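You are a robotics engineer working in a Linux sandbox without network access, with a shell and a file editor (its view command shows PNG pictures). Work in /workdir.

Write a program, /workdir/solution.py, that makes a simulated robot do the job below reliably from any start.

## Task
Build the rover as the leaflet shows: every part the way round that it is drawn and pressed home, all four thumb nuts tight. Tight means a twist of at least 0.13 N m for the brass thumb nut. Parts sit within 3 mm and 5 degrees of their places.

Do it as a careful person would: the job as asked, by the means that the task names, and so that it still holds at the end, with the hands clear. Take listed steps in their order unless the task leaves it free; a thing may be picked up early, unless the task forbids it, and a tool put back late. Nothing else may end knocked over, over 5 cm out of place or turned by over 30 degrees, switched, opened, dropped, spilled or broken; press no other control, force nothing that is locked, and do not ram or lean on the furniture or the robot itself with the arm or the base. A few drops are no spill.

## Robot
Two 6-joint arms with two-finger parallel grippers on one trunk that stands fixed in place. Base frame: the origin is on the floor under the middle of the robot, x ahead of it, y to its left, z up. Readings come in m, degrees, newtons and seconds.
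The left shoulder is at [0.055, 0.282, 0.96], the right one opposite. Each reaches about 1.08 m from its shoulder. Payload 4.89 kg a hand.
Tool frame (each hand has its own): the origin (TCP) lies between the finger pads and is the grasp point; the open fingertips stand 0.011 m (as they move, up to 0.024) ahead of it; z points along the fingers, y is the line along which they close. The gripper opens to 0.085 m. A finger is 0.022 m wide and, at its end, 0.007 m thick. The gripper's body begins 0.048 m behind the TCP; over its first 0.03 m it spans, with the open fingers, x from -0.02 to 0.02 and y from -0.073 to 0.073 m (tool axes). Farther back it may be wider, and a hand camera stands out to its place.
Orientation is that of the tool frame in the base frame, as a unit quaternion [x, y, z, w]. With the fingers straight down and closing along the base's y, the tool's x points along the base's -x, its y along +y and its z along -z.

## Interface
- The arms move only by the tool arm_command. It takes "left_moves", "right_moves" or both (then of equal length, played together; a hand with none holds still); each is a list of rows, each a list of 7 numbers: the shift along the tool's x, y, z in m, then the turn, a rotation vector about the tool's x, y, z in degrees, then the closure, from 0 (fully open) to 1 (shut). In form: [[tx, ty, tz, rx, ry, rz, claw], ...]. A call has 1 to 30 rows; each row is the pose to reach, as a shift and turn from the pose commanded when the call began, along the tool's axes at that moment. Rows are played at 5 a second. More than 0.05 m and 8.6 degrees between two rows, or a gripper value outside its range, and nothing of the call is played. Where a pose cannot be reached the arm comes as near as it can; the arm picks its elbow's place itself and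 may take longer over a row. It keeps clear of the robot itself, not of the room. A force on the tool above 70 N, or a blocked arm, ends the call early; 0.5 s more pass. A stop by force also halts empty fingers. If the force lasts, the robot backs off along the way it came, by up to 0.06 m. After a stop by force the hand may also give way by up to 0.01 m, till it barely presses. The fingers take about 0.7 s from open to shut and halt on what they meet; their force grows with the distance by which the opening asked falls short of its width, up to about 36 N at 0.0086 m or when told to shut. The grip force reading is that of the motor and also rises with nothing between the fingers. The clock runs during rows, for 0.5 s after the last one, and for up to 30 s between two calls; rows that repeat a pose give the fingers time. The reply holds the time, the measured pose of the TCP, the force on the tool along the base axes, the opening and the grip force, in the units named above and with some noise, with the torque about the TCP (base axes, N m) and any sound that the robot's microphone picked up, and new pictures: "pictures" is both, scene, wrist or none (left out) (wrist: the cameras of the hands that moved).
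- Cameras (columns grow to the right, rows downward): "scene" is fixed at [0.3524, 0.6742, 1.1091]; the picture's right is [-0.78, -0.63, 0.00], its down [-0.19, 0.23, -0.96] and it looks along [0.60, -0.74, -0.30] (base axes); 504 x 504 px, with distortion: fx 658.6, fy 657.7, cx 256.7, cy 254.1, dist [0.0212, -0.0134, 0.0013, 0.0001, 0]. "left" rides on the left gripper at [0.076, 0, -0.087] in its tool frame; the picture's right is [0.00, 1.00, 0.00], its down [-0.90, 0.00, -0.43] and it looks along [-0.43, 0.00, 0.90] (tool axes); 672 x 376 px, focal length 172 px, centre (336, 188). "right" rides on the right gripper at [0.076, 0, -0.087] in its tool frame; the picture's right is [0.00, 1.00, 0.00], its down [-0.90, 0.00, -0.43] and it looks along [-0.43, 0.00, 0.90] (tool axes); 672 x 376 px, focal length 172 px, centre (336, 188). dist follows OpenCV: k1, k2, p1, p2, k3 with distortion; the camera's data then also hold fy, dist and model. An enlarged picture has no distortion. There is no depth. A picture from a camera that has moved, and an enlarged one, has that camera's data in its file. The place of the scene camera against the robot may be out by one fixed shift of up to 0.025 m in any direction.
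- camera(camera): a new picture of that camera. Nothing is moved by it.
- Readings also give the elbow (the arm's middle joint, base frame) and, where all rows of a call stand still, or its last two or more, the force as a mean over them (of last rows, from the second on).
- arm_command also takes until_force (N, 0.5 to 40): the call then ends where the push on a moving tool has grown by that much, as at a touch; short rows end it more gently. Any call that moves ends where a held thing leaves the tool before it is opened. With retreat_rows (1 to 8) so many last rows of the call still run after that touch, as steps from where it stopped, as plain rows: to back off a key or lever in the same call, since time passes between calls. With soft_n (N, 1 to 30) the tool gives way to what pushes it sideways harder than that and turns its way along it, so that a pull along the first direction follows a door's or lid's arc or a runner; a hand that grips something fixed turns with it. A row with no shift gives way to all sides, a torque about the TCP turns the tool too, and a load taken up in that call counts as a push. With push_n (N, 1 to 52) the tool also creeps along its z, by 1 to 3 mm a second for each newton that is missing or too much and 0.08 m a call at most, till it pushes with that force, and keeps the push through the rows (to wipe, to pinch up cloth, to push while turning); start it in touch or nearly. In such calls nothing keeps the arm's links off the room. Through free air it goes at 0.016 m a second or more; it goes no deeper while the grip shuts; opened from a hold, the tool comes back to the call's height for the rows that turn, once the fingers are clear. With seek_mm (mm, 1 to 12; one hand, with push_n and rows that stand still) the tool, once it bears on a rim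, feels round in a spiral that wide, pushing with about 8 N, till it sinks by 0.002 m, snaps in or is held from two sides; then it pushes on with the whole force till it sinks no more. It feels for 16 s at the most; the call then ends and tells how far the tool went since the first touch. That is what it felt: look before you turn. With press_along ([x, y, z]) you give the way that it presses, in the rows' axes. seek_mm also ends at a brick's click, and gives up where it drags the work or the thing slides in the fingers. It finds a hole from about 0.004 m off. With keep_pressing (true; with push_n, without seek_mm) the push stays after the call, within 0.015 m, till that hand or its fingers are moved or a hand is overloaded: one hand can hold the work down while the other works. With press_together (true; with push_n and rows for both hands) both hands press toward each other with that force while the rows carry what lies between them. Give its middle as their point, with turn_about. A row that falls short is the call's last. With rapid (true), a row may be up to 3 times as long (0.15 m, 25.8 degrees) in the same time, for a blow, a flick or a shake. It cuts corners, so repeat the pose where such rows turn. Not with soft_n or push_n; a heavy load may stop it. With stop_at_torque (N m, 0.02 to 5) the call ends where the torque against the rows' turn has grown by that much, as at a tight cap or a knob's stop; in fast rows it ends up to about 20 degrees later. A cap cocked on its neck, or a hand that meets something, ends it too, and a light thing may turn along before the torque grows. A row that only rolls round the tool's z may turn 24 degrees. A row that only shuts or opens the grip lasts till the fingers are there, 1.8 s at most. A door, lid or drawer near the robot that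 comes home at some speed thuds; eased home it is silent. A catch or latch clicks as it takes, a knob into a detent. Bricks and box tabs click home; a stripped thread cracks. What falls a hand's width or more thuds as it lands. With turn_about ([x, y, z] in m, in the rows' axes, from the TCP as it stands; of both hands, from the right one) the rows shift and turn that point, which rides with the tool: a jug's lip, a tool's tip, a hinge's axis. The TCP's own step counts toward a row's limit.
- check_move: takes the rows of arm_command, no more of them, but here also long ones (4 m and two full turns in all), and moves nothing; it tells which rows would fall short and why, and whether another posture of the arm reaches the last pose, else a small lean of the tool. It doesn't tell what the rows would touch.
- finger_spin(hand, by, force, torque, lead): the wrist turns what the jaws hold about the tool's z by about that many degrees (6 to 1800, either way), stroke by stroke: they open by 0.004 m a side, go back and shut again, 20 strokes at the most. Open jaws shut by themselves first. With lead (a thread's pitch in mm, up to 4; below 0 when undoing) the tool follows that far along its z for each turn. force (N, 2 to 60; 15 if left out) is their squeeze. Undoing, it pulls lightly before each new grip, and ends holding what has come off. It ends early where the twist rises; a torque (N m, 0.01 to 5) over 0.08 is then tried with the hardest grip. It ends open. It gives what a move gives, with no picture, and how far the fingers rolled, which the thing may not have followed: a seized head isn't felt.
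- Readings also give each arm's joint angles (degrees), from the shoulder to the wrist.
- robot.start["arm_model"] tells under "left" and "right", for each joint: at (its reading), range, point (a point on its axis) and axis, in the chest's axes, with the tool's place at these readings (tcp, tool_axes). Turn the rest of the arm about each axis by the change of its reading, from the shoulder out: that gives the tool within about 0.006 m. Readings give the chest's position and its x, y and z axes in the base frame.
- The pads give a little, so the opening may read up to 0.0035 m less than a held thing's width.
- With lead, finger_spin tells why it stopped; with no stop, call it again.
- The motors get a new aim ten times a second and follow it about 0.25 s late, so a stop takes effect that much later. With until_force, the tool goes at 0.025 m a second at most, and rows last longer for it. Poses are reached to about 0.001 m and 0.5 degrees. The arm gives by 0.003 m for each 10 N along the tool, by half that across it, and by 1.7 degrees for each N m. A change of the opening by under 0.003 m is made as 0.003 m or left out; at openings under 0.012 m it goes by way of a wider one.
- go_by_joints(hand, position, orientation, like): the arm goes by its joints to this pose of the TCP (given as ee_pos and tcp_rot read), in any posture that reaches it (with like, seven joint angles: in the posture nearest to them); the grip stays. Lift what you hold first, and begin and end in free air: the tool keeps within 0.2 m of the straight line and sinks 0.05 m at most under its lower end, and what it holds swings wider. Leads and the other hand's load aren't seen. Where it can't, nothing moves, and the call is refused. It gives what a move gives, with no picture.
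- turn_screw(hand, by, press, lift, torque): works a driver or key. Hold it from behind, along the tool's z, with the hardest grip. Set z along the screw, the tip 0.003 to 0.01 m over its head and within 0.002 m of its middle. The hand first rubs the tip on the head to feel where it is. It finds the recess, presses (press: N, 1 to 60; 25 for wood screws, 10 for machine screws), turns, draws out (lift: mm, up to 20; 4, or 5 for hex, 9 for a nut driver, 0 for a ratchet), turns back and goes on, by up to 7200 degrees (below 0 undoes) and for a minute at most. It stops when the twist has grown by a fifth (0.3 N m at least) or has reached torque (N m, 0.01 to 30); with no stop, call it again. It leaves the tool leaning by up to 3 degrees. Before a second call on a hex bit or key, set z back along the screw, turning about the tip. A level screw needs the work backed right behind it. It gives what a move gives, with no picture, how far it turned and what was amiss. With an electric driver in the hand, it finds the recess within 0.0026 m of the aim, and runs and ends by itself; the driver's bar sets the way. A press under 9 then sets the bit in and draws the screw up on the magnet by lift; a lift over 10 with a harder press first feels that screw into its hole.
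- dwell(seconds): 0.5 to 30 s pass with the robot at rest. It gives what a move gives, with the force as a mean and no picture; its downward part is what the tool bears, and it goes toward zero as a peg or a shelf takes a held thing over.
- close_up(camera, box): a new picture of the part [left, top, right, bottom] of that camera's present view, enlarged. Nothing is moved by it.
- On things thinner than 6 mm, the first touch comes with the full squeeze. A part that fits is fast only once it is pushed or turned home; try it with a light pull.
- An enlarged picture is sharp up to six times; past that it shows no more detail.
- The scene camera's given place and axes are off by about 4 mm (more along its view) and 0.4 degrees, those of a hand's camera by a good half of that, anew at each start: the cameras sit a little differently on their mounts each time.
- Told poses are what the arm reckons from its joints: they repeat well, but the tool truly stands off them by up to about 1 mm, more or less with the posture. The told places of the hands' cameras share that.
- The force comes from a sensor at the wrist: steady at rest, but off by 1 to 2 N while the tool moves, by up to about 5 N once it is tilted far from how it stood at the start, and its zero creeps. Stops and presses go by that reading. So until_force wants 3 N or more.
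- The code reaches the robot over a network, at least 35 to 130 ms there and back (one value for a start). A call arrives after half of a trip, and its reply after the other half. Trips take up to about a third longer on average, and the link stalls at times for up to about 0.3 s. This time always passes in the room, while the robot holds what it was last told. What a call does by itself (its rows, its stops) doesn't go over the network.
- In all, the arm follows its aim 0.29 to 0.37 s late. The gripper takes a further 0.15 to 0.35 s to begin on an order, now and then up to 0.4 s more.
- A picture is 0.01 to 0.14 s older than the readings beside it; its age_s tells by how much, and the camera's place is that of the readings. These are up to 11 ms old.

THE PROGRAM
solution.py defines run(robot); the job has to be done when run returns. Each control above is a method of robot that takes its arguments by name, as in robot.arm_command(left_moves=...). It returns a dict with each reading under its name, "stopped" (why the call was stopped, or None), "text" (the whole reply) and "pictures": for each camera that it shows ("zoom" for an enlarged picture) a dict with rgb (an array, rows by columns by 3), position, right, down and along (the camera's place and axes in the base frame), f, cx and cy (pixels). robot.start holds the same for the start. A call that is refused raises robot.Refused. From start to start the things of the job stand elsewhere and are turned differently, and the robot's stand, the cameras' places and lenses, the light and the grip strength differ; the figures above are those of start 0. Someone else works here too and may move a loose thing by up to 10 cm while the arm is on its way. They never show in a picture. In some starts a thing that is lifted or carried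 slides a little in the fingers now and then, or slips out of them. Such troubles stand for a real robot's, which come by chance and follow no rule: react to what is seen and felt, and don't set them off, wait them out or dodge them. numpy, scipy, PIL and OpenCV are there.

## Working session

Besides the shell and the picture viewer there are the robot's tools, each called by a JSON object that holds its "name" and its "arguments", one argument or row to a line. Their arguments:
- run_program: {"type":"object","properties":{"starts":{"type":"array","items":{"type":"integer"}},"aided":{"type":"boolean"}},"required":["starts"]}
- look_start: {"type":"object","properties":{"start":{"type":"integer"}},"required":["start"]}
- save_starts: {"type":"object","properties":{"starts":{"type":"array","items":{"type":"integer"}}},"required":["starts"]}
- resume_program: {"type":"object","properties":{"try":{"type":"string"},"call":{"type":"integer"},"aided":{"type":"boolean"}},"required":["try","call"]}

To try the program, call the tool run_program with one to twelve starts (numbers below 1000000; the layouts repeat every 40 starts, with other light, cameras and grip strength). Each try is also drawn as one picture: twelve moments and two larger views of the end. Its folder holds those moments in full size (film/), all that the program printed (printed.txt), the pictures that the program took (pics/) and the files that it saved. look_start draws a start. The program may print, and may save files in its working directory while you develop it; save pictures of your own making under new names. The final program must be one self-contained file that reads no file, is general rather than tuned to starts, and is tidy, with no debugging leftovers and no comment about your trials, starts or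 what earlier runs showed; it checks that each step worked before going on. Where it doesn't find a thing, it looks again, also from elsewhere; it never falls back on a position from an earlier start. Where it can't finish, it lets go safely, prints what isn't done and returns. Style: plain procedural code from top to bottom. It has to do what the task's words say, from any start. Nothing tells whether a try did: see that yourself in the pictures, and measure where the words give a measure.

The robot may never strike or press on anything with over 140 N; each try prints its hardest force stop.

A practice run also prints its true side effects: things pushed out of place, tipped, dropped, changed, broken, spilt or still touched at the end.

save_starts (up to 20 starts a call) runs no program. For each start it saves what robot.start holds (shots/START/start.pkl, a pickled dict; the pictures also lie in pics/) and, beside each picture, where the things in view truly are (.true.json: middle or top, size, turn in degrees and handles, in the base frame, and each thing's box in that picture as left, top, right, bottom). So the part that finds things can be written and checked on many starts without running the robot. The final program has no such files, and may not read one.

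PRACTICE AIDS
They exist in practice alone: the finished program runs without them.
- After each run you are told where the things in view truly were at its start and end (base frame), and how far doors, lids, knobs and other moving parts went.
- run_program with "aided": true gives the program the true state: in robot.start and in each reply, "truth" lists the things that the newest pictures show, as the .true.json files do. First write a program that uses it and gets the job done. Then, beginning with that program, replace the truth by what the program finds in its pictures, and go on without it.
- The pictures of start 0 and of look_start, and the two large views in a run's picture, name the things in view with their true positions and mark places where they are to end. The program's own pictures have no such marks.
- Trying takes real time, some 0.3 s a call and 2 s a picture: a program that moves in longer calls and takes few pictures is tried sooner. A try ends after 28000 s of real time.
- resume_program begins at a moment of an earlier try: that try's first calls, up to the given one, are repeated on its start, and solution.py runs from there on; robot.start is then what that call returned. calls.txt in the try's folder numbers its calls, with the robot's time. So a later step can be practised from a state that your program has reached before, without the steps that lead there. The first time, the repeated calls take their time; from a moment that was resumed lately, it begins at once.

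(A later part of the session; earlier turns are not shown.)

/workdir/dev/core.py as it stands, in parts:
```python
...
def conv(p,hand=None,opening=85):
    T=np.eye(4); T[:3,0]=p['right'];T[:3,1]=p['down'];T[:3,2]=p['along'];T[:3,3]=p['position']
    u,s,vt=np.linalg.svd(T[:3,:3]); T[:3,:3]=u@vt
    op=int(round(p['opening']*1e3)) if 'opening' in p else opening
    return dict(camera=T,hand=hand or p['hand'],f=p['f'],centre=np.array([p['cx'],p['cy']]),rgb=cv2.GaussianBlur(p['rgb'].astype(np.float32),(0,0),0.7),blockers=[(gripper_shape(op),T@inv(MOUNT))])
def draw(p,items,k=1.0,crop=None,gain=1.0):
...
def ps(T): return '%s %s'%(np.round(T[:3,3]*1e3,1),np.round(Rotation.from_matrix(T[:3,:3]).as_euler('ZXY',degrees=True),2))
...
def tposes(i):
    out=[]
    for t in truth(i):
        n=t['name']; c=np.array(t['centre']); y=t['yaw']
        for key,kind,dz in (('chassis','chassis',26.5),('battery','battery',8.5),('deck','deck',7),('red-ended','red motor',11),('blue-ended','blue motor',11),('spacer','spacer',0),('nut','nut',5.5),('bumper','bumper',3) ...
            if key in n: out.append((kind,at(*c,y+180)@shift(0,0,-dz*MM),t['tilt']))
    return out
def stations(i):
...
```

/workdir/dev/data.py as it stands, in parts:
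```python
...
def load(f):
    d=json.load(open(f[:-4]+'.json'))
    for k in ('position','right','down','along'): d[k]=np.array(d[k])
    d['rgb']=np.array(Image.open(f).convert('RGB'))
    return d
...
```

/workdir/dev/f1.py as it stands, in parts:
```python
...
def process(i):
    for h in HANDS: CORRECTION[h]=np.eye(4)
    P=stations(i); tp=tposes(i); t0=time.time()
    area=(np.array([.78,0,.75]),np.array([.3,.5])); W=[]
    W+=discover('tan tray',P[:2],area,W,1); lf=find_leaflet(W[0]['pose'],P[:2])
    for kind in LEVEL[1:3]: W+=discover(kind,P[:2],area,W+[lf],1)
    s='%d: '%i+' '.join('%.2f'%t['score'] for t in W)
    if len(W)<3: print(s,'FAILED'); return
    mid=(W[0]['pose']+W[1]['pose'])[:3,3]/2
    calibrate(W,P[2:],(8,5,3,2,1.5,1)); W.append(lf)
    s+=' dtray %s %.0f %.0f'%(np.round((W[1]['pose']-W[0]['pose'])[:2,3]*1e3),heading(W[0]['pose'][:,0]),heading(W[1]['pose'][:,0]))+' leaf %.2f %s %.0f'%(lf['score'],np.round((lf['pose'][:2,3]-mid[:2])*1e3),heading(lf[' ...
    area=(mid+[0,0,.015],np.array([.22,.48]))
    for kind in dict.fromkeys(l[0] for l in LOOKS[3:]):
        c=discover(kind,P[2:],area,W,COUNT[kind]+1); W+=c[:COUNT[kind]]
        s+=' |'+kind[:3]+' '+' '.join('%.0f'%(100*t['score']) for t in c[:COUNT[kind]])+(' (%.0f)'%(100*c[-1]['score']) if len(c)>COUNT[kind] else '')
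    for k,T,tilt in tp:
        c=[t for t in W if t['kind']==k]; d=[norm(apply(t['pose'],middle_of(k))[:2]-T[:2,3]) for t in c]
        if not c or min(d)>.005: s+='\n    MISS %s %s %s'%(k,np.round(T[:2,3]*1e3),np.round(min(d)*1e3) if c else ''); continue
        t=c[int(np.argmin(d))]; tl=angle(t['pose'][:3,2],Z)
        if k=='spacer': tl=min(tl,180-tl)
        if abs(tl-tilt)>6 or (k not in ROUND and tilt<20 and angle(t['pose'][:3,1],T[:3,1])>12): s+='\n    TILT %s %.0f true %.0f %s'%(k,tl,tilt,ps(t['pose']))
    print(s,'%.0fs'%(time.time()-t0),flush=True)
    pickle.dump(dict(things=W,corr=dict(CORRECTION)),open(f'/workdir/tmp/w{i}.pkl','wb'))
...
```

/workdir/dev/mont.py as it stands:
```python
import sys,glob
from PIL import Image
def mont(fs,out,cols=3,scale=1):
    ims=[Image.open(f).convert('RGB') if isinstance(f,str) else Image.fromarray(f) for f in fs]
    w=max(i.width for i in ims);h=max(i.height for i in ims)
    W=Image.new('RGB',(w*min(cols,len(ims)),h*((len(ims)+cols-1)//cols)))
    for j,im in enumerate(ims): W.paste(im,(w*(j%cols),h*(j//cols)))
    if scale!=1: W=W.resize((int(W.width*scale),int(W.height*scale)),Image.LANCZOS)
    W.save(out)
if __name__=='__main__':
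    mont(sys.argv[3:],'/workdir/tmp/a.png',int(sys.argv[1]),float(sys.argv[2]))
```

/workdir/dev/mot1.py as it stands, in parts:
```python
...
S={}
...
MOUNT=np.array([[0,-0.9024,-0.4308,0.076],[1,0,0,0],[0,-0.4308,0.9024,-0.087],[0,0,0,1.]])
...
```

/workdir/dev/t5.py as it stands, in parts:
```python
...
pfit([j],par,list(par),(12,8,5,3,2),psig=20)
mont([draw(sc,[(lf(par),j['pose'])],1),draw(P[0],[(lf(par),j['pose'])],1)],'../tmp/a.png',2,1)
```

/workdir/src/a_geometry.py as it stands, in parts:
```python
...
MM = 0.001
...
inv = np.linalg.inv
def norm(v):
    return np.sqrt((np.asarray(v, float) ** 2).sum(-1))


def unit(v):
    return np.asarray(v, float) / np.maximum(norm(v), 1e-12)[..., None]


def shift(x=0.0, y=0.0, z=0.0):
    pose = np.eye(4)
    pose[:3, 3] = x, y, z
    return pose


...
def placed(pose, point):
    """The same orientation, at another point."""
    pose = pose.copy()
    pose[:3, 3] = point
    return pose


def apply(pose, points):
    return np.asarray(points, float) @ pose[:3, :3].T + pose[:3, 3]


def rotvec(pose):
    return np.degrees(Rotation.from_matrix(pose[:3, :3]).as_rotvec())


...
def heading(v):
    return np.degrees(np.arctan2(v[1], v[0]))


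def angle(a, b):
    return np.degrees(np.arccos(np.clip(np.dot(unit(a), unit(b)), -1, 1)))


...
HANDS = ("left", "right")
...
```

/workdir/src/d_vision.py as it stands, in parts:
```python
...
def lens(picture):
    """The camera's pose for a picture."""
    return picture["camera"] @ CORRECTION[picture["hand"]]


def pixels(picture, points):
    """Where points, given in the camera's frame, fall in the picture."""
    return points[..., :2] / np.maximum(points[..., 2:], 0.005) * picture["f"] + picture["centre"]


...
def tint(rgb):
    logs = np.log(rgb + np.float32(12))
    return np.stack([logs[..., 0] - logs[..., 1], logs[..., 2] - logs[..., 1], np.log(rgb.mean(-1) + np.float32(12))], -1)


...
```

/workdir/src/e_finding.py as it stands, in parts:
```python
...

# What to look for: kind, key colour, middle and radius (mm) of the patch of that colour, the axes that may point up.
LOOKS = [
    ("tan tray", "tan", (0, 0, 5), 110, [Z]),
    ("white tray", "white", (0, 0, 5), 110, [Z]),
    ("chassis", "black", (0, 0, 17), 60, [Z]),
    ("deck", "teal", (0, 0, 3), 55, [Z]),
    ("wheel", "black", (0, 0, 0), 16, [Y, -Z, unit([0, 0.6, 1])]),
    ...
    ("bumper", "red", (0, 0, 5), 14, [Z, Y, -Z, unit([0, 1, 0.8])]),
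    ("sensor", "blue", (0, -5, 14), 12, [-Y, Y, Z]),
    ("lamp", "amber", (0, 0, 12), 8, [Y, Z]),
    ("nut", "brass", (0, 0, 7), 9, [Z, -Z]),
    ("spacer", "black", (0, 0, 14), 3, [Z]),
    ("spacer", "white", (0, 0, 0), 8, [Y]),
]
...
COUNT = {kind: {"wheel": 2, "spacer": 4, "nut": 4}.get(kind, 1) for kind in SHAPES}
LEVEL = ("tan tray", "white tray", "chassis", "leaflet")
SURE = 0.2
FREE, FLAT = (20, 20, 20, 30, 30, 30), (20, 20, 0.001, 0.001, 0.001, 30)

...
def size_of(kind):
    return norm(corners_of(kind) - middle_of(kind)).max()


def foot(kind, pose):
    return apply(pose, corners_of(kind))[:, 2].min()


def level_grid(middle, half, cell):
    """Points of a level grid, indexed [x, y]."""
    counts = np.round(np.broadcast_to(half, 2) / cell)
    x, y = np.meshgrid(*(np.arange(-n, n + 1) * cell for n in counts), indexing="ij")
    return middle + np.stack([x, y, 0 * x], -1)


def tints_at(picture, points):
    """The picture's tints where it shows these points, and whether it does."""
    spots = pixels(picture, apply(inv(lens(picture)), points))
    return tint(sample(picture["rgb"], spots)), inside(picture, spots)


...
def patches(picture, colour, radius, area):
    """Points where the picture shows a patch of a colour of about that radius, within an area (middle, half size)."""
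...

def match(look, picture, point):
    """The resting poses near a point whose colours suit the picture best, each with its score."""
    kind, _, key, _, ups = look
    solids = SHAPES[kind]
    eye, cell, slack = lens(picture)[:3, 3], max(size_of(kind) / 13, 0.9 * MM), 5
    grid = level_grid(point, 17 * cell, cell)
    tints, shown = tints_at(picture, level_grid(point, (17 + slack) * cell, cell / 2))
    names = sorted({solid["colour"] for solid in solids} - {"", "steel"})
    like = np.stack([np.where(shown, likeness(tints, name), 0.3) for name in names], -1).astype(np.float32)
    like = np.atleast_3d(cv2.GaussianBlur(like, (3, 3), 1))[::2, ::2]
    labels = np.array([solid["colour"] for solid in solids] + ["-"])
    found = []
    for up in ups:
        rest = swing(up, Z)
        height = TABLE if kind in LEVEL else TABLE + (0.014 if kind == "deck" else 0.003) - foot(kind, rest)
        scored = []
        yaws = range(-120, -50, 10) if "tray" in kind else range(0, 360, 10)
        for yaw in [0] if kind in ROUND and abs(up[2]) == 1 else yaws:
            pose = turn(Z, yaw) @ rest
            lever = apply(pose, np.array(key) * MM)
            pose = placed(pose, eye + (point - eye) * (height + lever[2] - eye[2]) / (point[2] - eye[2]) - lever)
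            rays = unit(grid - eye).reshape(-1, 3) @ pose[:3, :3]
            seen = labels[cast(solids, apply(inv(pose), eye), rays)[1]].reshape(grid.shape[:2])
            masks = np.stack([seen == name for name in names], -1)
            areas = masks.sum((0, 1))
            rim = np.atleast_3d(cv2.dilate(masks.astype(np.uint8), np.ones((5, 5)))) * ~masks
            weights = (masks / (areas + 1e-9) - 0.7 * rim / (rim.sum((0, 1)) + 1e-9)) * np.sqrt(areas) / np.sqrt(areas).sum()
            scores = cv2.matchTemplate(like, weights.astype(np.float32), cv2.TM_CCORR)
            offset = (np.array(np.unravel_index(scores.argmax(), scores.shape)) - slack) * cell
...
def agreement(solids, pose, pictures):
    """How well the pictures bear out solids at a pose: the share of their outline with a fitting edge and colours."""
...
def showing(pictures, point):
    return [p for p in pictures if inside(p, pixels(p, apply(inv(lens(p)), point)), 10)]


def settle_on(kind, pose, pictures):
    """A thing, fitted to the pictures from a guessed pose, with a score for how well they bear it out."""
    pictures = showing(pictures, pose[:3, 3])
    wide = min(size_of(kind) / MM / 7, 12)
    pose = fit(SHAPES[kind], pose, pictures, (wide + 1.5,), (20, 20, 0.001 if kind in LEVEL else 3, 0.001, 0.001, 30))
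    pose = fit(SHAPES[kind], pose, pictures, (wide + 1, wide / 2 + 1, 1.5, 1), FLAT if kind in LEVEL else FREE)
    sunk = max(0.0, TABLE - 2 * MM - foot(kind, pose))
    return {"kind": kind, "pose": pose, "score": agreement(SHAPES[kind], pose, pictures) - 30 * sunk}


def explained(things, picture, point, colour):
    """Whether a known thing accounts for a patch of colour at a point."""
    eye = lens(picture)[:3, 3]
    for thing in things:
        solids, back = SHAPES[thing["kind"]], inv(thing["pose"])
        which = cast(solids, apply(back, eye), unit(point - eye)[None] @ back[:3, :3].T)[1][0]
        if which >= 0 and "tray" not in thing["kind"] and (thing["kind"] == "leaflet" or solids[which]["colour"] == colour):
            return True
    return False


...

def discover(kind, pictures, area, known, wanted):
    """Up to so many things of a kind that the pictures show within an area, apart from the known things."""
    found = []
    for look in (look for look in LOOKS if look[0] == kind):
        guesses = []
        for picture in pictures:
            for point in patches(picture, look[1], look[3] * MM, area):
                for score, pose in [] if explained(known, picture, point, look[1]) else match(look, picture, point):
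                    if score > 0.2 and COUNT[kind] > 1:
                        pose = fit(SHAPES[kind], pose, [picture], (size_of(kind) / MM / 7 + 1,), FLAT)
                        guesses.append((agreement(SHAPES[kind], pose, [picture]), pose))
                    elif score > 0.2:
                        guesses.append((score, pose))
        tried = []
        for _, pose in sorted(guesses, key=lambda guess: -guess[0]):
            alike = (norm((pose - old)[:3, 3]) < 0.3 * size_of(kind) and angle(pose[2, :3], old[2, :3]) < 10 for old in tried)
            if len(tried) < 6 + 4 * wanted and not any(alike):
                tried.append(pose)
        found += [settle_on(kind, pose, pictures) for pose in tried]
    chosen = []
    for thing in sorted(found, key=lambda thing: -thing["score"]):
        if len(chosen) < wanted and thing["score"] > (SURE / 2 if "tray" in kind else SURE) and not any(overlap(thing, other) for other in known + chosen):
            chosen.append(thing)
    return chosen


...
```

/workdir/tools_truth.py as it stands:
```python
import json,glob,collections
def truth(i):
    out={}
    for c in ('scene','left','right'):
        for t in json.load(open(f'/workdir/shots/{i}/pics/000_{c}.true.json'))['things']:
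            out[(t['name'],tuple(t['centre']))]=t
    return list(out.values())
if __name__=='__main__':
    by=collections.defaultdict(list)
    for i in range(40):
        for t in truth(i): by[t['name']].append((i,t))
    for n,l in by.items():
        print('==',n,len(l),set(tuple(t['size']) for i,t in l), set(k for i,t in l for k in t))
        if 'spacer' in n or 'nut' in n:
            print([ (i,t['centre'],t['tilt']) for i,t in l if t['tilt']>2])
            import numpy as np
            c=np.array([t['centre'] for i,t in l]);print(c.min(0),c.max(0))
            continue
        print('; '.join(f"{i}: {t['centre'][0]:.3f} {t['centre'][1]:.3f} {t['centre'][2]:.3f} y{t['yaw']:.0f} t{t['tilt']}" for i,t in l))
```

```bash
cd /workdir/dev; cat > f2.py <<'E'
from core import *
ims=[]
def crop(p,pt,r=30):
    u,v=pixels(p,apply(inv(lens(p)),pt)).astype(int); im=cv2.getRectSubPix(p['rgb'],(2*r,2*r),(float(u),float(v))); ims.append(cv2.resize(np.clip(im,0,255).astype(np.uint8),(150,150),interpolation=cv2.INTER_CUBIC)); return tint(im)
look=LOOKS[-2]
for i,pts in ((0,[(950,143)]),(1,[(867,433),(782,345)]),(3,[(821,270),(738,434)]),(6,[(894,98),(986,176)]),(9,[(674,382)])):
    P=stations(i); w=pickle.load(open(f'../tmp/w{i}.pkl','rb')); CORRECTION.update(w['corr'])
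    for pt in pts:
        T=[T for k,T,t in tposes(i) if k=='spacer' and norm(T[:2,3]*1e3-pt)<3][0]; top=apply(T,[0,0,.014])
        for p in showing(P[2:],top)[:2]:
            t=crop(p,top); S=patches(p,'black',3*MM,(placed(T,[*T[:2,3],.755])[:3,3],.05)); s=pixels(p,apply(inv(lens(p)),top))
            if not len(S): print(i,'no seed'); continue
            d=norm(pixels(p,apply(inv(lens(p)),S))-s); m=match(look,p,S[d.argmin()])[0]; T2=fit(SHAPES['spacer'],m[1],[p],(3.2,),FLAT)
            print(i,pt,'seed %.1f match %.2f q %.2f all %.2f true %.2f'%(d.min(),m[0],agreement(SHAPES['spacer'],T2,[p]),settle_on('spacer',T2,P[2:])['score'],settle_on('spacer',T,P[2:])['score']),explained(w['things'][:4],p,S[d.argmin()],'black'))
for h in HANDS: CORRECTION[h]=np.eye(4)
P=stations(15); area=(np.array([.78,0,.75]),np.array([.3,.5])); print([ps(T) for k,T,t in tposes(15) if k=='chassis'])
for p in P[:2]:
    crop(p,[T for k,T,t in tposes(15) if k=='chassis'][0][:3,3],75)
    for s in patches(p,'black',.06,area):
        for sc,T in match(LOOKS[2],p,s): t=settle_on('chassis',T,P[:2]); print(s,'%.2f'%sc,ps(T),'%.2f'%t['score'])
P=stations(20); mid=pickle.load(open(f'../tmp/w20.pkl','rb'))['things'][0]['pose'][:3,3]; look=[l for l in LOOKS if l[0]=='sensor'][0]
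for p in P[2:]:
    for s in patches(p,'blue',12*MM,(mid+[0,0,.01],np.array([.22,.25]))):
        t=crop(p,s,60); print('sensor',s,t[60,60],['%.2f'%sc for sc,T in match(look,p,s)],'%.2f'%settle_on('sensor',match(look,p,s)[0][1],P[2:])['score'])
mont(ims,'../tmp/a.png',10,1)
E
python f2.py
```

```text
0 (950, 143) seed 3.0 match 0.26 q 0.13 all 0.12 true 0.43 False
0 (950, 143) seed 60.2 match 0.02 q 0.02 all 0.02 true 0.43 False
1 (867, 433) seed 120.0 match 0.25 q 0.07 all 0.07 true 0.39 False
1 (867, 433) seed 70.7 match 0.23 q 0.18 all 0.36 true 0.39 False
1 (782, 345) seed 0.7 match 0.32 q 0.42 all 0.45 true 0.45 False
1 (782, 345) seed 25.1 match 0.27 q 0.12 all 0.11 true 0.45 False
3 (821, 270) seed 3.8 match 0.21 q 0.08 all 0.12 true 0.41 False
3 (821, 270) seed 25.5 match 0.29 q 0.15 all 0.11 true 0.41 False
3 (738, 434) seed 3.4 match 0.21 q 0.10 all 0.12 true 0.39 False
3 (738, 434) seed 3.4 match 0.20 q 0.09 all 0.11 true 0.39 False
6 (894, 98) seed 56.7 match 0.26 q 0.07 all 0.11 true 0.37 False
6 (894, 98) seed 61.6 match 0.05 q 0.02 all 0.03 true 0.37 False
6 (986, 176) seed 31.7 match 0.32 q 0.18 all 0.15 true 0.39 False
6 (986, 176) seed 31.4 match 0.32 q 0.11 all 0.12 true 0.39 False
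9 (674, 382) seed 3.5 match 0.33 q 0.13 all 0.16 true 0.45 False
9 (674, 382) seed 48.7 match 0.29 q 0.13 all 0.13 true 0.45 False
['[923.   14.  740.5] [-82.   0.   0.]']
[0.95 0.02 0.75] 0.41 [923.9  11.1 740. ] [-80.   0.   0.] 0.16
[0.94 0.01 0.75] 0.44 [924.4  18.4 740. ] [-80.   0.   0.] 0.16
sensor [ 0.68 -0.28  0.75] [-0.41  0.68  4.52] ['0.50', '0.32', '0.58'] 0.22
sensor [ 0.68 -0.03  0.75] [-0.23  0.41  5.1 ] ['0.17', '0.21', '0.21'] -0.08
sensor [ 0.68 -0.27  0.75] [-0.45  0.69  4.38] ['0.58', '0.36', '0.71'] 0.17
```

View /workdir/tmp/a.png

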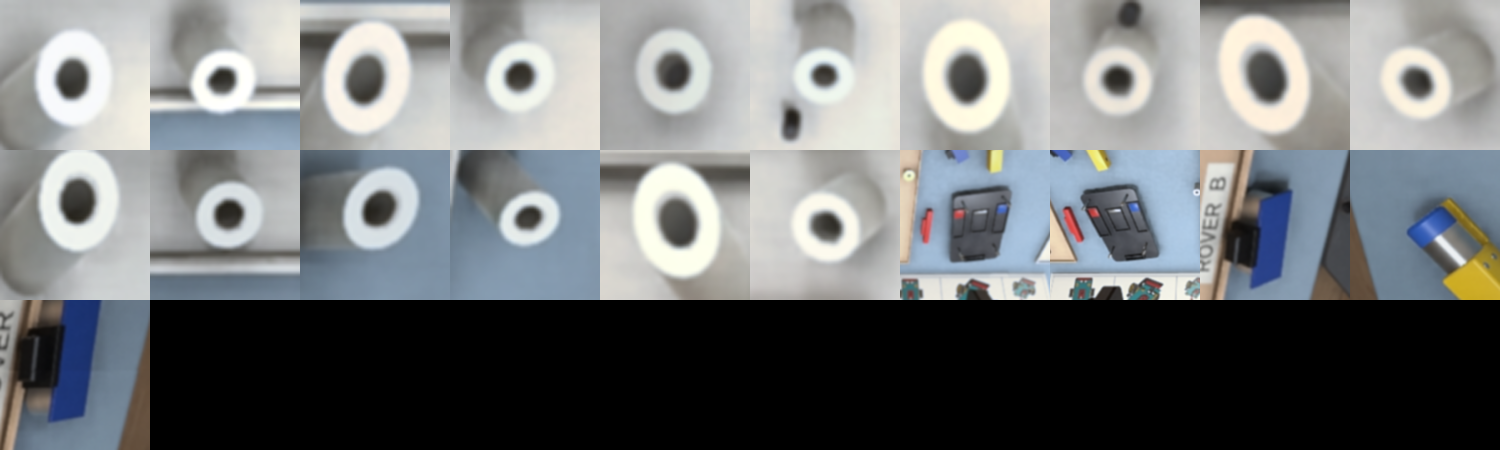

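```bash
cd /workdir; python - <<'E'
s=open('src/e_finding.py').read()
s=s.replace('''    ("spacer", "black", (0, 0, 14), 3, [Z]),
''','')
s=s.replace('[-Y, Y, Z]),','[-Y, unit([0, -1, -0.7]), unit([0, -1, 0.5]), Y, Z]),').replace('''9, [Z, -Z]),''','''9, [Z, -Z, unit([0, 0.55, 1])]),''')
s=s.replace('''def match(look''','''def rings(picture, area):
    """Poses of standing spacers, told by their tops: a bright ring round a dark hole."""
    grid = level_grid([*area[0][:2], TABLE + 0.0305], area[1], 0.7 * MM)
    tints, shown = tints_at(picture, grid)
    light = cv2.GaussianBlur(tints[..., 2], (0, 0), 1)
    around = [np.roll(light, (round(6.7 * np.cos(a)), round(6.7 * np.sin(a))), (0, 1)) for a in np.arange(12) * np.pi / 6]
    depth = (np.min(around, 0) - light) * shown * (np.min(around, 0) > 4.9)
    return [shift(*point - 0.014 * Z) for point in grid[(depth == ndimage.maximum_filter(depth, 9)) & (depth > 0.3)]]


def match(look''')
a=s.index('def discover'); b=s.index('    chosen = []')
s=s[:a]+'''def guesses_for(look, pictures, area, known):
    """Rough poses for one look of a thing, the most promising first."""
    kind, colour, _, radius, _ = look
    guesses = []
    for picture in pictures:
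        points = [point for point in patches(picture, colour, radius * MM, area) if not explained(known, picture, point, colour)]
        rough = [(score, pose) for point in points for score, pose in match(look, picture, point) if score > 0.2]
        rough += [(1, pose) for pose in rings(picture, area)] if kind == "spacer" else []
        for score, pose in rough:
            if COUNT[kind] > 1:
                pose = fit(SHAPES[kind], pose, [picture], (size_of(kind) / MM / 7 + 1,), FLAT)
                score = agreement(SHAPES[kind], pose, [picture])
            guesses.append((score, pose))
    return [pose for _, pose in sorted(guesses, key=lambda guess: -guess[0])]


def discover(kind, pictures, area, known, wanted):
    """Up to so many things of a kind that the pictures show within an area, apart from the known things."""
    tried = []
    for pose in guesses_for((kind, *LOOKS[kind]), pictures, area, known):
        alike = (norm((pose - old)[:3, 3]) < 0.3 * size_of(kind) and angle(pose[2, :3], old[2, :3]) < 10 for old in tried)
        if len(tried) < 6 + 5 * wanted and not any(alike):
            tried.append(pose)
    found = [settle_on(kind, pose, pictures) for pose in tried]
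'''+s[b:]
a=s.index('# What to look'); b=s.index('ROUND =')
import re
blk=s[a:b]
blk=blk.replace('kind, key colour','per kind its key colour').replace('LOOKS = [','LOOKS = {').replace('\n]\n','\n}\n')
blk=re.sub(r'    \(("[a-z ]+"), ',r'    \1: (',blk)
s=s[:a]+blk+s[b:]
s=s.replace('''def guesses_for(look, pictures, area, known):
    """Rough poses for one look of a thing, the most promising first."""
    kind, colour, _, radius, _ = look
''','''def guesses_for(kind, pictures, area, known):
    """Rough poses for a kind of thing, the most promising first."""
    colour, _, radius, _ = LOOKS[kind]
''').replace('match(look, picture, point)','match(kind, picture, point)').replace('guesses_for((kind, *LOOKS[kind]),','guesses_for(kind,').replace('    kind, _, key, _, ups = look\n','    _, key, _, ups = LOOKS[kind]\n')
s=s.replace('(SURE / 2 if "tray" in kind else SURE)','(SURE / 2 if kind in LEVEL else SURE)')
open('src/e_finding.py','w').write(s)
s=open('dev/f1.py').read()
s=s.replace("dict.fromkeys(l[0] for l in LOOKS[3:])","list(LOOKS)[3:]").replace("(8,5,3,2,1.5,1)","(8,6,4,4,3,2,1.5,1)")
s=s.replace("s+=' dtray %s %.0f %.0f'%(np.round((W[1]['pose']-W[0]['pose'])[:2,3]*1e3),heading(W[0]['pose'][:,0]),heading(W[1]['pose'][:,0]))+' leaf","s+=' leaf").replace("abs(tl-tilt)>6","abs(tl-tilt)>9")
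open('dev/f1.py','w').write(s)
E
cd dev; (timeout 570 python f1.py 0 6 12 16 18 20 24 26 28 30 32 34 36 38 > ../tmp/o0.txt 2>&1 & timeout 570 python f1.py 1 3 9 15 21 25 27 29 31 33 35 37 39 > ../tmp/o1.txt 2>&1; wait); cat ../tmp/o0.txt ../tmp/o1.txt
```

```text
0: 0.41 0.23 0.36 leaf 0.37 [180. -26.] -3 |dec 46 |whe 64 53 |red 57 |blu 66 |bat 60 |boa 37 |bum 54 |sen 49 (21) |lam 55 |nut 53 51 45 44 (20) |spa 47 46 45 42 (31) 35s
6: 0.35 0.29 0.41 leaf 0.40 [192.  -0.] -2 |dec 49 |whe 65 46 |red 61 |blu 55 |bat 60 (21) |boa 38 |bum 72 (44) |sen 49 (24) |lam 27 |nut 50 50 47 44 (21) |spa 40 40 39 34 (28) 37s
12: 0.44 0.24 0.42 leaf 0.29 [182. -23.] 0 |dec 49 |whe 59 44 |red 55 |blu 65 |bat 49 |boa 29 |bum 58 |sen 51 |lam 50 (22) |nut 60 56 53 52 (23) |spa 45 44 42 41 (24) 41s
16: 0.34 0.28 0.35 leaf 0.36 [194.  46.] 0 |dec 43 |whe 66 46 |red 63 |blu 60 |bat 57 |boa 32 |bum 78 (49) |sen 56 (24) |lam 39 |nut 57 49 48 43 (22) |spa 48 46 45 27 (25)
    MISS spacer [784. 184.] 122.0 40s
18: 0.45 0.28 0.40 leaf 0.40 [188.  33.] 0 |dec 47 |whe 62 49 |red 60 |blu 54 |bat 61 |boa 35 |bum 69 |sen 52 (23) |lam 45 (23) |nut 57 56 53 51 (20) |spa 48 43 42 39 (25) 37s
20: 0.44 0.24 0.38 leaf 0.45 [189.  -3.] 6 |dec 46 |whe 71 51 |red 68 |blu 42 |bat 60 |boa 32 |bum 69 |sen 51 |lam 45 |nut 59 54 47 43 (24) |spa 51 50 48 48 (30)
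    TILT blue motor 9 true 0 [701.9 -50.1 745.9] [-142.06    7.93   -5.19]
    TILT nut 2 true 180 [ 881.6 -252.9  743.7] [-0.36 -1.23 -1.27] 36s
24: 0.36 0.28 0.42 leaf 0.42 [190.   1.] -2 |dec 47 |whe 62 52 |red 51 |blu 64 |bat 56 |boa 37 |bum 69 |sen 51 (25) |lam 55 |nut 58 56 52 47 (21) |spa 52 39 28 28 (26) 32s
26: 0.44 0.27 0.28 leaf 0.35 [187.   4.] -3 |dec 46 |whe 53 52 |red 60 (20) |blu 66 |bat 55 |boa 34 |bum 59 |sen 48 (22) |lam 45 |nut 62 53 52 49 (25) |spa 44 43 42 37 (30)
    TILT nut 12 true 0 [ 890.  -109.4  740.2] [-112.77   11.58    0.63] 33s
28: 0.36 0.21 0.40 leaf 0.39 [183.  25.] 2 |dec 49 |whe 57 44 |red 53 |blu 44 |bat 49 |boa 29 |bum 63 (24) |sen 44 |lam 50 (20) |nut 50 50 49 43 (39) |spa 43 42 42 41 (23)
    TILT nut 13 true 0 [ 788.2 -329.   747.2] [158.34  12.41   3.27] 34s
30: 0.39 0.23 0.43 leaf 0.27 [193.  -4.] -1 |dec 45 |whe 54 45 |red 60 |blu 51 |bat 57 |boa 33 |bum 72 |sen 53 |lam 33 |nut 54 50 43 40 |spa 48 47 44 43 (27)
    TILT nut 17 true 0 [759.9  61.8 741.7] [18.14 16.89  2.81] 35s
32: 0.40 0.25 0.33 leaf 0.38 [187.  31.] -1 |dec 47 |whe 59 54 |red 53 |blu 61 |bat 62 |boa 44 |bum 62 |sen 54 (24) |lam 55 |nut 55 49 48 47 (24) |spa 44 42 41 37 (26) 40s
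34: 0.43 0.22 0.35 leaf 0.33 [200. -48.] -8 |dec 48 |whe 51 46 |red 59 |blu 48 |bat 53 |boa 31 |bum 61 |sen 49 |lam 49 |nut 53 46 46 43 |spa 44 41 40 26 (23) 37s
36: 0.34 0.26 0.40 leaf 0.35 [207. -58.] 3 |dec 50 |whe 53 46 |red 56 |blu 63 |bat 44 |boa 33 |bum 71 (41) |sen 55 (22) |lam 40 |nut 58 53 51 46 |spa 39 38 38 35 (28) 30s
38: 0.37 0.25 0.30 leaf 0.33 [184.  -3.] 0 |dec 43 |whe 56 51 |red 57 |blu 66 |bat 60 |boa 38 |bum 80 (44) |sen 55 |lam 50 |nut 73 51 47 46 (25) |spa 45 45 42 41 (26) 35s
1: 0.38 0.28 0.42 leaf 0.31 [178.  21.] -0 |dec 48 |whe 60 52 |red 56 |blu 68 |bat 62 (23) |boa 34 |bum 57 |sen 52 |lam 37 (20) |nut 58 56 48 47 |spa 43 39 32 25 (25)
    MISS spacer [782. 345.] 76.0 43s
3: 0.38 0.22 0.28 leaf 0.34 [199. -45.] 3 |dec 47 |whe 54 48 |red 56 |blu 54 |bat 49 |boa 35 |bum 70 |sen 53 (21) |lam 43 (24) |nut 53 50 49 47 (41) |spa 40 38 37 36 (29) 39s
9: 0.38 0.27 0.29 leaf 0.27 [183.  49.] -4 |dec 47 |whe 62 50 |red 56 |blu 65 |bat 53 (26) |boa 31 |bum 52 |sen 43 |lam 50 |nut 53 52 50 49 (22) |spa 45 44 42 42 (27) 41s
15: 0.43 0.29 0.16 leaf 0.41 [178. -20.] 1 |dec 46 |whe 65 46 |red 60 |blu 65 |bat 53 (28) |boa 36 |bum 66 |sen 55 |lam 49 |nut 50 50 49 47 |spa 46 45 44 41 (27) 40s
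21: 0.30 0.23 0.31 leaf 0.38 [180. -60.] 0 |dec 51 |whe 55 41 |red 52 (27) |blu 55 (24) |bat 47 |boa 34 |bum 35 |sen 50 (22) |lam 42 |nut 46 40 30 30 |spa 41 40 39 38 (25)
    MISS blue motor [ 707. -102.] 5.0
    MISS bumper [653.  -1.] 6.0
    TILT nut 30 true 0 [807.5 -10.1 744.5] [-0.77 30.37 -0.15]
    MISS nut [ 949. -152.] 5.0 40s
25: 0.39 0.26 0.38 leaf 0.34 [189.  50.] -5 |dec 45 |whe 63 46 |red 58 |blu 56 |bat 52 |boa 31 |bum 73 |sen 54 |lam 42 |nut 57 57 51 44 |spa 48 47 41 41 (27)
    TILT nut 1 true 180 [1065.7 -168.5  738. ] [ 6.06 -1.1  -0.16] 34s
27: 0.40 0.28 0.41 leaf 0.31 [202.  26.] 5 |dec 44 |whe 52 49 |red 59 |blu 59 |bat 54 (36) |boa 33 |bum 71 (30) |sen 52 (20) |lam 39 |nut 55 49 47 40 |spa 42 41 39 33 (27)
    TILT nut 1 true 180 [ 632.8 -395.3  734.3] [ 2.57 -0.03  0.73] 38s
29: 0.36 0.35 0.42 leaf 0.38 [203.  26.] 1 |dec 45 |whe 59 46 |red 62 (23) |blu 64 |bat 51 |boa 33 |bum 50 |sen 54 (23) |lam 40 |nut 65 45 43 40 (21) |spa 44 43 42 37 (24)
    TILT bumper 25 true 90 [741.4 -46.6 750.6] [164.14 -25.33  -0.56] 29s
31: 0.46 0.27 0.37 leaf 0.41 [181.  -9.] 1 |dec 49 |whe 60 52 |red 58 |blu 63 |bat 54 |boa 25 |bum 68 |sen 49 |lam 54 (21) |nut 50 50 49 49 (47) |spa 47 45 42 42 (29)
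    MISS nut [ 721. -144.] 152.0
    TILT nut 4 true 28 [ 823.  -350.9  757.7] [ 2.71  0.63 -3.84] 33s
33: 0.34 0.28 0.27 leaf 0.35 [191. -67.] 1 |dec 38 |whe 59 53 |red 52 |blu 55 |bat 51 (29) |boa 32 |bum 64 |sen 44 |lam 55 |nut 63 47 44 43 (24) |spa 41 41 40 37 (27) 37s
35: 0.42 0.24 0.37 leaf 0.44 [210.  17.] 5 |dec 38 |whe 51 51 |red 57 |blu 55 |bat 60 |boa 40 |bum 62 |sen 57 (23) |lam 39 |nut 56 51 51 47 (23) |spa 43 43 41 40 (26) 42s
37: 0.37 0.28 0.29 leaf 0.35 [188.  -9.] 0 |dec 47 |whe 63 52 |red 58 |blu 63 |bat 60 |boa 34 |bum 63 |sen 57 |lam 54 |nut 56 53 52 43 (21) |spa 46 46 43 41 (27) 36s
39: 0.38 0.23 0.27 leaf 0.37 [177.  -6.] 1 |dec 44 |whe 57 48 |red 55 |blu 60 |bat 55 |boa 35 |bum 63 |sen 48 |lam 53 (20) |nut 54 53 51 49 (24) |spa 48 46 42 41 (30) 33s
```

```bash
cd /workdir/dev
cat > f2.py <<'E'
from core import *
ims=[]
def crop(p,pt,T=None,r=40):
    u,v=pixels(p,apply(inv(lens(p)),pt)).astype(int); q=dict(p); im=p['rgb'] if T is None else draw(p,[(SHAPES['spacer'],T)],1).astype(np.float32)
    im=cv2.getRectSubPix(im,(2*r,2*r),(float(u),float(v))); ims.append(cv2.resize(np.clip(im,0,255).astype(np.uint8),(150,150),interpolation=cv2.INTER_CUBIC))
for i in (1,16,24,34):
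    P=stations(i); w=pickle.load(open(f'../tmp/w{i}.pkl','rb')); CORRECTION.update(w['corr']); W=w['things']
    for k,T,t in tposes(i):
        c=[t for t in W if t['kind']=='spacer' and norm((t['pose']-T)[:2,3])<.005]
        if k!='spacer' or (c and c[0]['score']>.33): continue
        top=apply(T,[0,0,.014]); print(i,ps(T),[(ps(x['pose']),x['score']) for x in c],'%.2f'%settle_on('spacer',T,P[2:])['score'])
        for p in showing(P[2:],top)[:2]: crop(p,top); print('   ',[ps(r) for r in rings(p,(top,.02))])
    for t in W:
        if t['kind']=='spacer' and t['score']<.33:
            print('  low',ps(t['pose']),t['score'])
            for p in showing(P[2:],t['pose'][:3,3])[:1]: crop(p,t['pose'][:3,3],t['pose'])
mont(ims,'../tmp/a.png',10,1)
E
python f2.py
```

```text
1 [867. 433. 759.] [-3.  0.  0.] [('[866.1 432.8 758.6] [6.29 0.19 0.01]', np.float64(0.3244679010061975))] 0.39
    ['[866.3 433.  756.5] [-0.  0.  0.]']
    ['[867.  433.  756.5] [-0.  0.  0.]']
1 [782. 345. 759.] [160.   0.   0.] [] 0.44
    ['[781.3 345.  756.5] [-0.  0.  0.]']
    ['[774.3 332.4 756.5] [-0.  0.  0.]', '[782.  344.3 756.5] [-0.  0.  0.]']
  low [866.1 432.8 758.6] [6.29 0.19 0.01] 0.3244679010061975
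  low [ 657.5 -163.4  750.8] [ 94.86  64.73 -95.64] 0.25293491739968166
16 [784. 184. 759.] [-1.  0.  0.] [] 0.13
    ['[771.4 172.8 756.5] [-0.  0.  0.]', '[780.5 185.4 756.5] [-0.  0.  0.]']
    ['[770.7 182.6 756.5] [-0.  0.  0.]', '[780.5 183.3 756.5] [-0.  0.  0.]']
  low [ 650.1 -319.2  746.9] [-100.78   74.86   99.15] 0.2736711145182315
24 [983. 157. 754.] [-35.   0.   0.] [('[982.7 156.2 749.1] [-11.08  -0.6    0.42]', np.float64(0.28316718351913983))] 0.28
    ['[979.5 152.8 756.5] [-0.  0.  0.]']
    ['[979.5 157.  756.5] [-0.  0.  0.]']
24 [890.  71. 754.] [-24.   0.   0.] [('[888.5  72.1 754.8] [-4.35 -1.23  0.65]', np.float64(0.2849866450818902))] 0.35
    ['[888.6  69.6 756.5] [-0.  0.  0.]']
    ['[888.6  73.8 756.5] [-0.  0.  0.]']
  low [888.5  72.1 754.8] [-4.35 -1.23  0.65] 0.2849866450818902
  low [982.7 156.2 749.1] [-11.08  -0.6    0.42] 0.28316718351913983
34 [604. 367. 759.] [128.   0.   0.] [('[605.2 365.5 755.9] [-0.57  0.38 -0.41]', np.float64(0.2587419862032683))] 0.43
    ['[605.4 368.4 756.5] [-0.  0.  0.]']
    ['[605.4 366.3 756.5] [-0.  0.  0.]']
  low [605.2 365.5 755.9] [-0.57  0.38 -0.41] 0.2587419862032683
```

View /workdir/tmp/a.png

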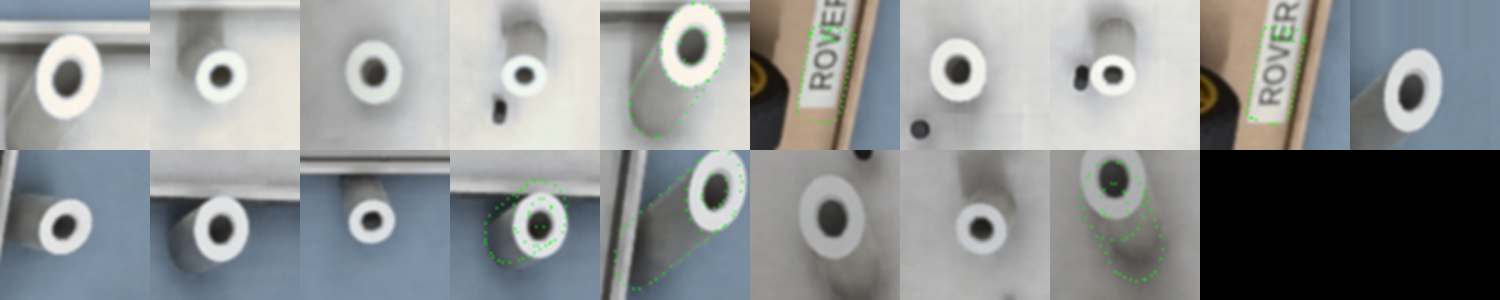

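```bash
cd /workdir; python - <<'E'
s=open('src/e_finding.py').read()
s=s.replace('''def level_grid(''','''def floor_at(things, point):
    """The height of the table, or of the floor of the tray that lies at a point."""
    trays = [apply(inv(thing["pose"]), point) for thing in things if "tray" in thing["kind"]]
    return TABLE + 0.005 * any((abs(spot[:2]) < [0.11, 0.14]).all() for spot in trays)


def along_sight(picture, point, height):
    """The point at a height that the picture shows in the same place."""
    eye = lens(picture)[:3, 3]
    return eye + (point - eye) * (height - eye[2]) / (point[2] - eye[2])


def level_grid(''')
s=s.replace('def rings(picture, area):','def rings(picture, area, known):').replace('''    return [shift(*point - 0.014 * Z) for point in grid[(depth == ndimage.maximum_filter(depth, 9)) & (depth > 0.3)]]
''','''    tops = grid[(depth == ndimage.maximum_filter(depth, 9)) & (depth > 0.3)]
    return [shift(*along_sight(picture, top, floor_at(known, top) + 0.028) - 0.014 * Z) for top in tops]
''')
s=s.replace('def match(kind, picture, point):','def match(kind, picture, point, floor):')
s=s.replace('''        height = TABLE if kind in LEVEL else TABLE + (0.014 if kind == "deck" else 0.003) - foot(kind, rest)
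''','''        height = TABLE if kind in LEVEL else floor + 0.01 * (kind == "deck") - foot(kind, rest)
''').replace('''placed(pose, eye + (point - eye) * (height + lever[2] - eye[2]) / (point[2] - eye[2]) - lever)''','''placed(pose, along_sight(picture, point, height + lever[2]) - lever)''')
a=s.index('def settle_on'); b=s.index('def explained')
s=s[:a]+'''def settle_on(kind, pose, pictures, known=()):
    """A thing, fitted to the pictures from a guessed pose, with a score for how well they bear it out."""
    pictures = showing(pictures, pose[:3, 3])
    wide = min(size_of(kind) / MM / 7, 12)
    pose = fit(SHAPES[kind], pose, pictures, (wide + 0.5,), FLAT)
    pose = fit(SHAPES[kind], pose, pictures, (wide + 0.5, wide / 2 + 1, 1.5, 1), FLAT if kind in LEVEL else FREE)
    sunk = max(0.0, floor_at(known, pose[:3, 3]) - 2 * MM - foot(kind, pose)) * (kind not in LEVEL + ("deck",))
    return {"kind": kind, "pose": pose, "score": agreement(SHAPES[kind], pose, pictures) - 20 * sunk}


'''+s[b:]
a=s.index('def guesses_for'); b=s.index('def discover')
s=s[:a]+'''def guesses_for(kind, pictures, area, known):
    """Rough poses for a kind of thing, the most promising first."""
    colour, _, radius, _ = LOOKS[kind]
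    guesses = []
    for picture in pictures:
        for point in patches(picture, colour, radius * MM, area):
            if not explained(known, picture, point, colour):
                guesses += [guess for guess in match(kind, picture, point, floor_at(known, point)) if guess[0] > 0.2]
        if kind == "spacer":
            guesses += [(1, pose) for pose in rings(picture, area, known)]
    if COUNT[kind] > 1:
        guesses = [(0, fit(SHAPES[kind], pose, showing(pictures, pose[:3, 3]), (2,), FLAT)) for _, pose in guesses]
        guesses = [(agreement(SHAPES[kind], pose, showing(pictures, pose[:3, 3])), pose) for _, pose in guesses]
    return [pose for _, pose in sorted(guesses, key=lambda guess: -guess[0])]


'''+s[b:]
s=s.replace('found = [settle_on(kind, pose, pictures) for pose in tried]','found = [settle_on(kind, pose, pictures, known) for pose in tried]')
s=s.replace('thing["score"] > (SURE / 2 if kind in LEVEL else SURE) and','thing["score"] > SURE[kind] and')
s=s.replace('SURE = 0.2\n','SURE = {kind: 0.1 if kind in LEVEL else {"board": 0.18, "spacer": 0.3, "nut": 0.28}.get(kind, 0.25) for kind in SHAPES}\n')
open('src/e_finding.py','w').write(s)
E
cd dev; (nohup python f1.py $(seq 0 2 39) > ../tmp/o0.txt 2>&1 &); (nohup python f1.py $(seq 1 2 39) > ../tmp/o1.txt 2>&1 &); python - <<'E'
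import pickle
s=pickle.load(open('/workdir/shots/0/start.pkl','rb'))
for j in s['arm_model']['left']['joints'] if 'joints' in s['arm_model']['left'] else s['arm_model']['left'].items(): print(j)
print([k for k in s])
E
cat /workdir/runs/013_start34/printed.txt | cut -c1-170 | sed -n 1,12p
```

```text
('at', [2.15, 4.81, 0.0, 93.92, 98.73, 89.97, 2.16])
('range', [[-170.0, 170.0], [-95.0, 112.0], [0.0, 0.0], [2.0, 164.0], [-66.0, 273.0], [-170.0, 170.0], [-175.0, 175.0]])
('point', [[0.06, 0.42, 0.0], [0.0548, 0.2821, 0.0], [0.0548, 0.2821, 0.0], [0.0954, 0.4117, 0.4235], [0.4825, 0.3971, 0.364], [0.4778, 0.2702, 0.364], [0.5777, 0.2664, 0.264]])
('axis', [[0.0, 0.0, -1.0], [0.0376, 0.9993, 0.0], [0.0, 0.0, 0.0], [0.0376, 0.9993, 0.0], [-0.0376, -0.9993, 0.0], [0.9993, -0.0376, 0.0], [0.0001, 0.0005, 1.0]])
('slides', [False, False, False, False, False, False, False])
('tcp', [0.5777, 0.2663, 0.1219])
('tool_axes', [[-1.0, -0.0002, 0.0001], [-0.0002, 1.0, -0.0005], [-0.0001, -0.0005, -1.0]])
['stopped', 'text', 't', 'left_ee_pos', 'left_tcp_rot', 'left_wrist_force', 'left_torque', 'left_opening', 'left_gripper_force', 'left_joint angles', 'left_elbow', 'right_ee_pos', 'right_tcp_rot', 'right_wrist_force', 'right_torque', 'right_opening', 'right_gripper_force', 'right_joint angles', 'right_elbow', 'chest position', 'chest axes', 'pictures', 'arm_model']
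at t=25.0 rel [-0.4  0.1 -0.6] [ 0.1  0.  -0.1] F [0.4, -0.8, 0.0] T [0.11, 0.05, -0.01] o 0.036 0.2  left joints allow a turn about the tool's z of: [160.0, -180.0]
shut t=26.6 rel [-0.3  0.1 -0.5] [0.1 0.  0.4] F [0.5, -0.8, 0.4] T [0.14, 0.04, -0.01] o 0.0264 33.6  left joints allow a turn about the tool's z of: [160.0, -180.0]
hover t=34.6 rel [1.  0.5 7.5] [-0.2  0.2  0.3] F [0.6, -0.6, -0.5] T [0.1, 0.07, -0.01] o 0.0264 33.4  left joints allow a turn about the tool's z of: [190.0, -150.0]
down0 t=36.1 rel [0.9 0.3 6.5] [-0.2  0.2  0.3] F [0.1, -0.4, -1.0] T [0.07, 0.0, -0.02] o 0.0264 33.8  left joints allow a turn about the tool's z of: [190.0, -150.0]
down1 t=37.4 rel [0.8 0.4 5.1] [-0.2  0.2  0.3] F [0.9, -0.7, -0.3] T [0.13, 0.11, -0.02] o 0.0264 34.2  left joints allow a turn about the tool's z of: [190.0, -150.0]
down2 t=38.8 rel [0.9 0.4 4.1] [-0.2  0.2  0.3] F [1.1, -0.6, -0.1] T [0.1, 0.13, -0.02] o 0.0264 33.8  left joints allow a turn about the tool's z of: [190.0, -150.0]
down3 t=40.2 rel [0.8 0.4 3.1] [-0.2  0.2  0.3] F [1.7, -0.9, -0.3] T [0.13, 0.23, -0.02] o 0.0264 34.0  left joints allow a turn about the tool's z of: [190.0, -150.0]
down4 t=41.5 rel [0.7 0.4 1.9] [-0.2  0.2  0.3] F [0.6, -1.0, 0.1] T [0.13, 0.08, -0.01] o 0.0264 33.9  left joints allow a turn about the tool's z of: [190.0, -150.0]
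down5 t=42.9 rel [1.  0.6 1.3] [-0.3  0.1  0.3] F [0.9, -1.0, 2.0] T [0.13, 0.08, 0.0] o 0.0264 33.8  left joints allow a turn about the tool's z of: [190.0, -150.0]
down6 t=44.2 rel [1.  0.6 1.3] [-0.3  0.   0.3] F [0.7, -0.6, 3.5] T [0.09, 0.07, 0.01] o 0.0264 33.4  left joints allow a turn about the tool's z of: [190.0, -150.0]
down7 t=45.6 rel [1.1 0.5 1.2] [-0.3 -0.1  0.3] F [-0.3, -0.4, 5.5] T [0.08, -0.01, 0.0] o 0.0264 34.0  left joints allow a turn about the tool's z of: [190.0, -150.0]
down8 t=46.9 rel [1.1 0.4 1.1] [-0.1 -0.2  0.4] F [-1.8, 0.3, 9.5] T [0.05, -0.01, -0.01] o 0.0264 33.7  left joints allow a turn about the tool's z of: [190.0, -150.0]
```

```bash
cd /workdir/dev; python - <<'E'
from core import *
R=[]
for i in range(40):
    s=pickle.load(open(f'/workdir/shots/{i}/start.pkl','rb'))
    for h in HANDS:
        p=s['pictures'][h]; T=np.eye(4); T[:3,:3]=Rotation.from_quat(s[h+'_tcp_rot']).as_matrix(); T[:3,3]=s[h+'_ee_pos']
        M=inv(T)@conv(p,h)['camera']; R.append([*M[:3,3]*1e3,*rotvec(inv(MOUNT)@M),p['f'],p['cx'],p['cy'],*p['rgb'].shape[:2],*T[:3,3]*1e3,*np.array(s['chest position'])*1e3])
R=np.array(R); print(R.min(0)); print(R.max(0)); print(p.keys())
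E
sleep 420; cat ../tmp/o0.txt ../tmp/o1.txt | grep -B1 -E "MISS|TILT|FAIL|Error" | cut -c1-200
```

```text
[  74.2    -1.6   -87.45   -0.07   -0.13   -0.11  171.6   336.    188.    376.    672.    287.8  -641.2   987.7    -0.2    -0.3   959.8 ]
[  77.6     1.7   -86.2     0.18    0.13    0.16  171.6   336.    188.    376.    672.    719.    408.9  1095.3     0.2     0.1   960.2 ]
dict_keys(['position', 'right', 'down', 'along', 'f', 'cx', 'cy', 'age_s', 'rgb'])
2: 0.39 0.24 0.33 leaf 0.33 [183.   9.] 0 |dec 52 |whe 52 52 |red 59 |blu 51 |bat 60 |boa 34 |bum 70 (52) |sen 43 |lam 49 |nut 50 49 46 43 |spa 45 44 44 41
    TILT nut 36 true 0 [964.5 -48.5 745.8] [100.19  34.84 -11.47]
    TILT nut 9 true 0 [761.7 -41.5 741.5] [ 9.67 -2.3   9.19] 46s
4: 0.44 0.26 0.42 leaf 0.30 [192.  -0.] -3 |dec 45 |whe 56 51 |red 51 |blu 57 |bat 44 |boa 34 |bum 75 (44) |sen 58 |lam 45 |nut 56 50 45 42 |spa 47 45 45 38
    TILT bumper 13 true 0 [ 842.5 -285.8  756.2] [ 89.99   0.93 -13.27] 36s
6: 0.35 0.29 0.41 leaf 0.40 [192.  -0.] -2 |dec 49 |whe 65 46 |red 61 |blu 55 |bat 60 |boa 38 |bum 57 (50) |sen 50 |lam 27 |nut 51 50 48 42 |spa 41 40 38 37
    MISS bumper [ 834. -291.] 14.0 43s
--
16: 0.34 0.28 0.35 leaf 0.34 [193.  46.] 0 |dec 42 |whe 66 46 |red 63 |blu 60 |bat 57 |boa 32 |bum 78 (30) |sen 56 |lam 42 |nut 57 49 48 41 |spa 48 46 45
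    MISS spacer [784. 184.] 122.0 45s
--
20: 0.44 0.24 0.39 leaf 0.45 [189.  -3.] 6 |dec 46 |whe 71 50 |red 68 |blu 47 |bat 60 |boa 32 |bum 69 |sen 48 |lam 48 |nut 59 53 46 42 |spa 49 49 48 48
    TILT nut 4 true 180 [ 882.  -251.9  742.6] [-0.93  3.   -2.52] 46s
--
1: 0.38 0.28 0.42 leaf 0.30 [177.   5.] 4 |dec 48 |whe 60 51 |red 55 |blu 68 |bat 62 (25) |boa 34 |bum 57 |sen 52 |lam 38 |nut 60 56 48 47 |spa 44 38 34
    MISS spacer [782. 345.] 76.0
    TILT nut 10 true 0 [858.6 -42.9 742. ] [-80.5    9.95  -2.91] 45s
3: 0.37 0.22 0.28 leaf 0.34 [199. -45.] 3 |dec 47 |whe 51 49 |red 56 |blu 54 |bat 49 |boa 35 |bum 71 |sen 53 |lam 41 |nut 52 50 49 48 |spa 40 39 38 36
    TILT bumper 5 true 0 [ 839.1 -137.8  749.9] [-90.59   2.39   4.41] 46s
--
7: 0.36 0.26 0.35 leaf 0.47 [196.  -6.] -1 |dec 47 |whe 66 46 |red 60 |blu 56 |bat 61 |boa 37 |bum 74 |sen 44 |lam 48 |nut 63 44 40 37 |spa 47 44 42 38
    TILT nut 10 true 0 [ 866.8 -284.6  740.7] [-0.27 -9.7   3.74] 46s
--
17: 0.40 0.22 0.32 leaf 0.37 [191. -10.] -2 |dec 54 |whe 60 53 |red 54 |blu 58 |bat 55 |boa 36 |bum 62 |sen 44 |lam 53 |nut 59 50 48 46 |spa 48 47 41 41
    MISS spacer [595. 255.] 6.0 40s
--
21: 0.30 0.23 0.31 leaf 0.38 [180. -60.] 0 |dec 51 |whe 55 34 |red 52 (30) |blu 47 (27) |bat 47 |boa 28 |bum 36 |sen 45 |lam 39 |nut 44 43 33 29 |spa 40 40 40 38
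    MISS blue motor [ 707. -102.] 5.0
    MISS bumper [653.  -1.] 6.0
    TILT nut 29 true 0 [808.  -10.3 744.5] [ 0.29 29.17 -3.95]
    MISS nut [ 949. -152.] 5.0
    MISS nut [ 807. -194.] 88.0 47s
--
25: 0.39 0.27 0.38 leaf 0.34 [189.  51.] -5 |dec 46 |whe 63 46 |red 58 |blu 57 |bat 52 |boa 31 |bum 70 |sen 54 |lam 41 |nut 57 54 52 43 |spa 48 47 41 39
    TILT nut 1 true 180 [1066.1 -168.4  737.4] [ 4.63 -1.35  0.23] 38s
```

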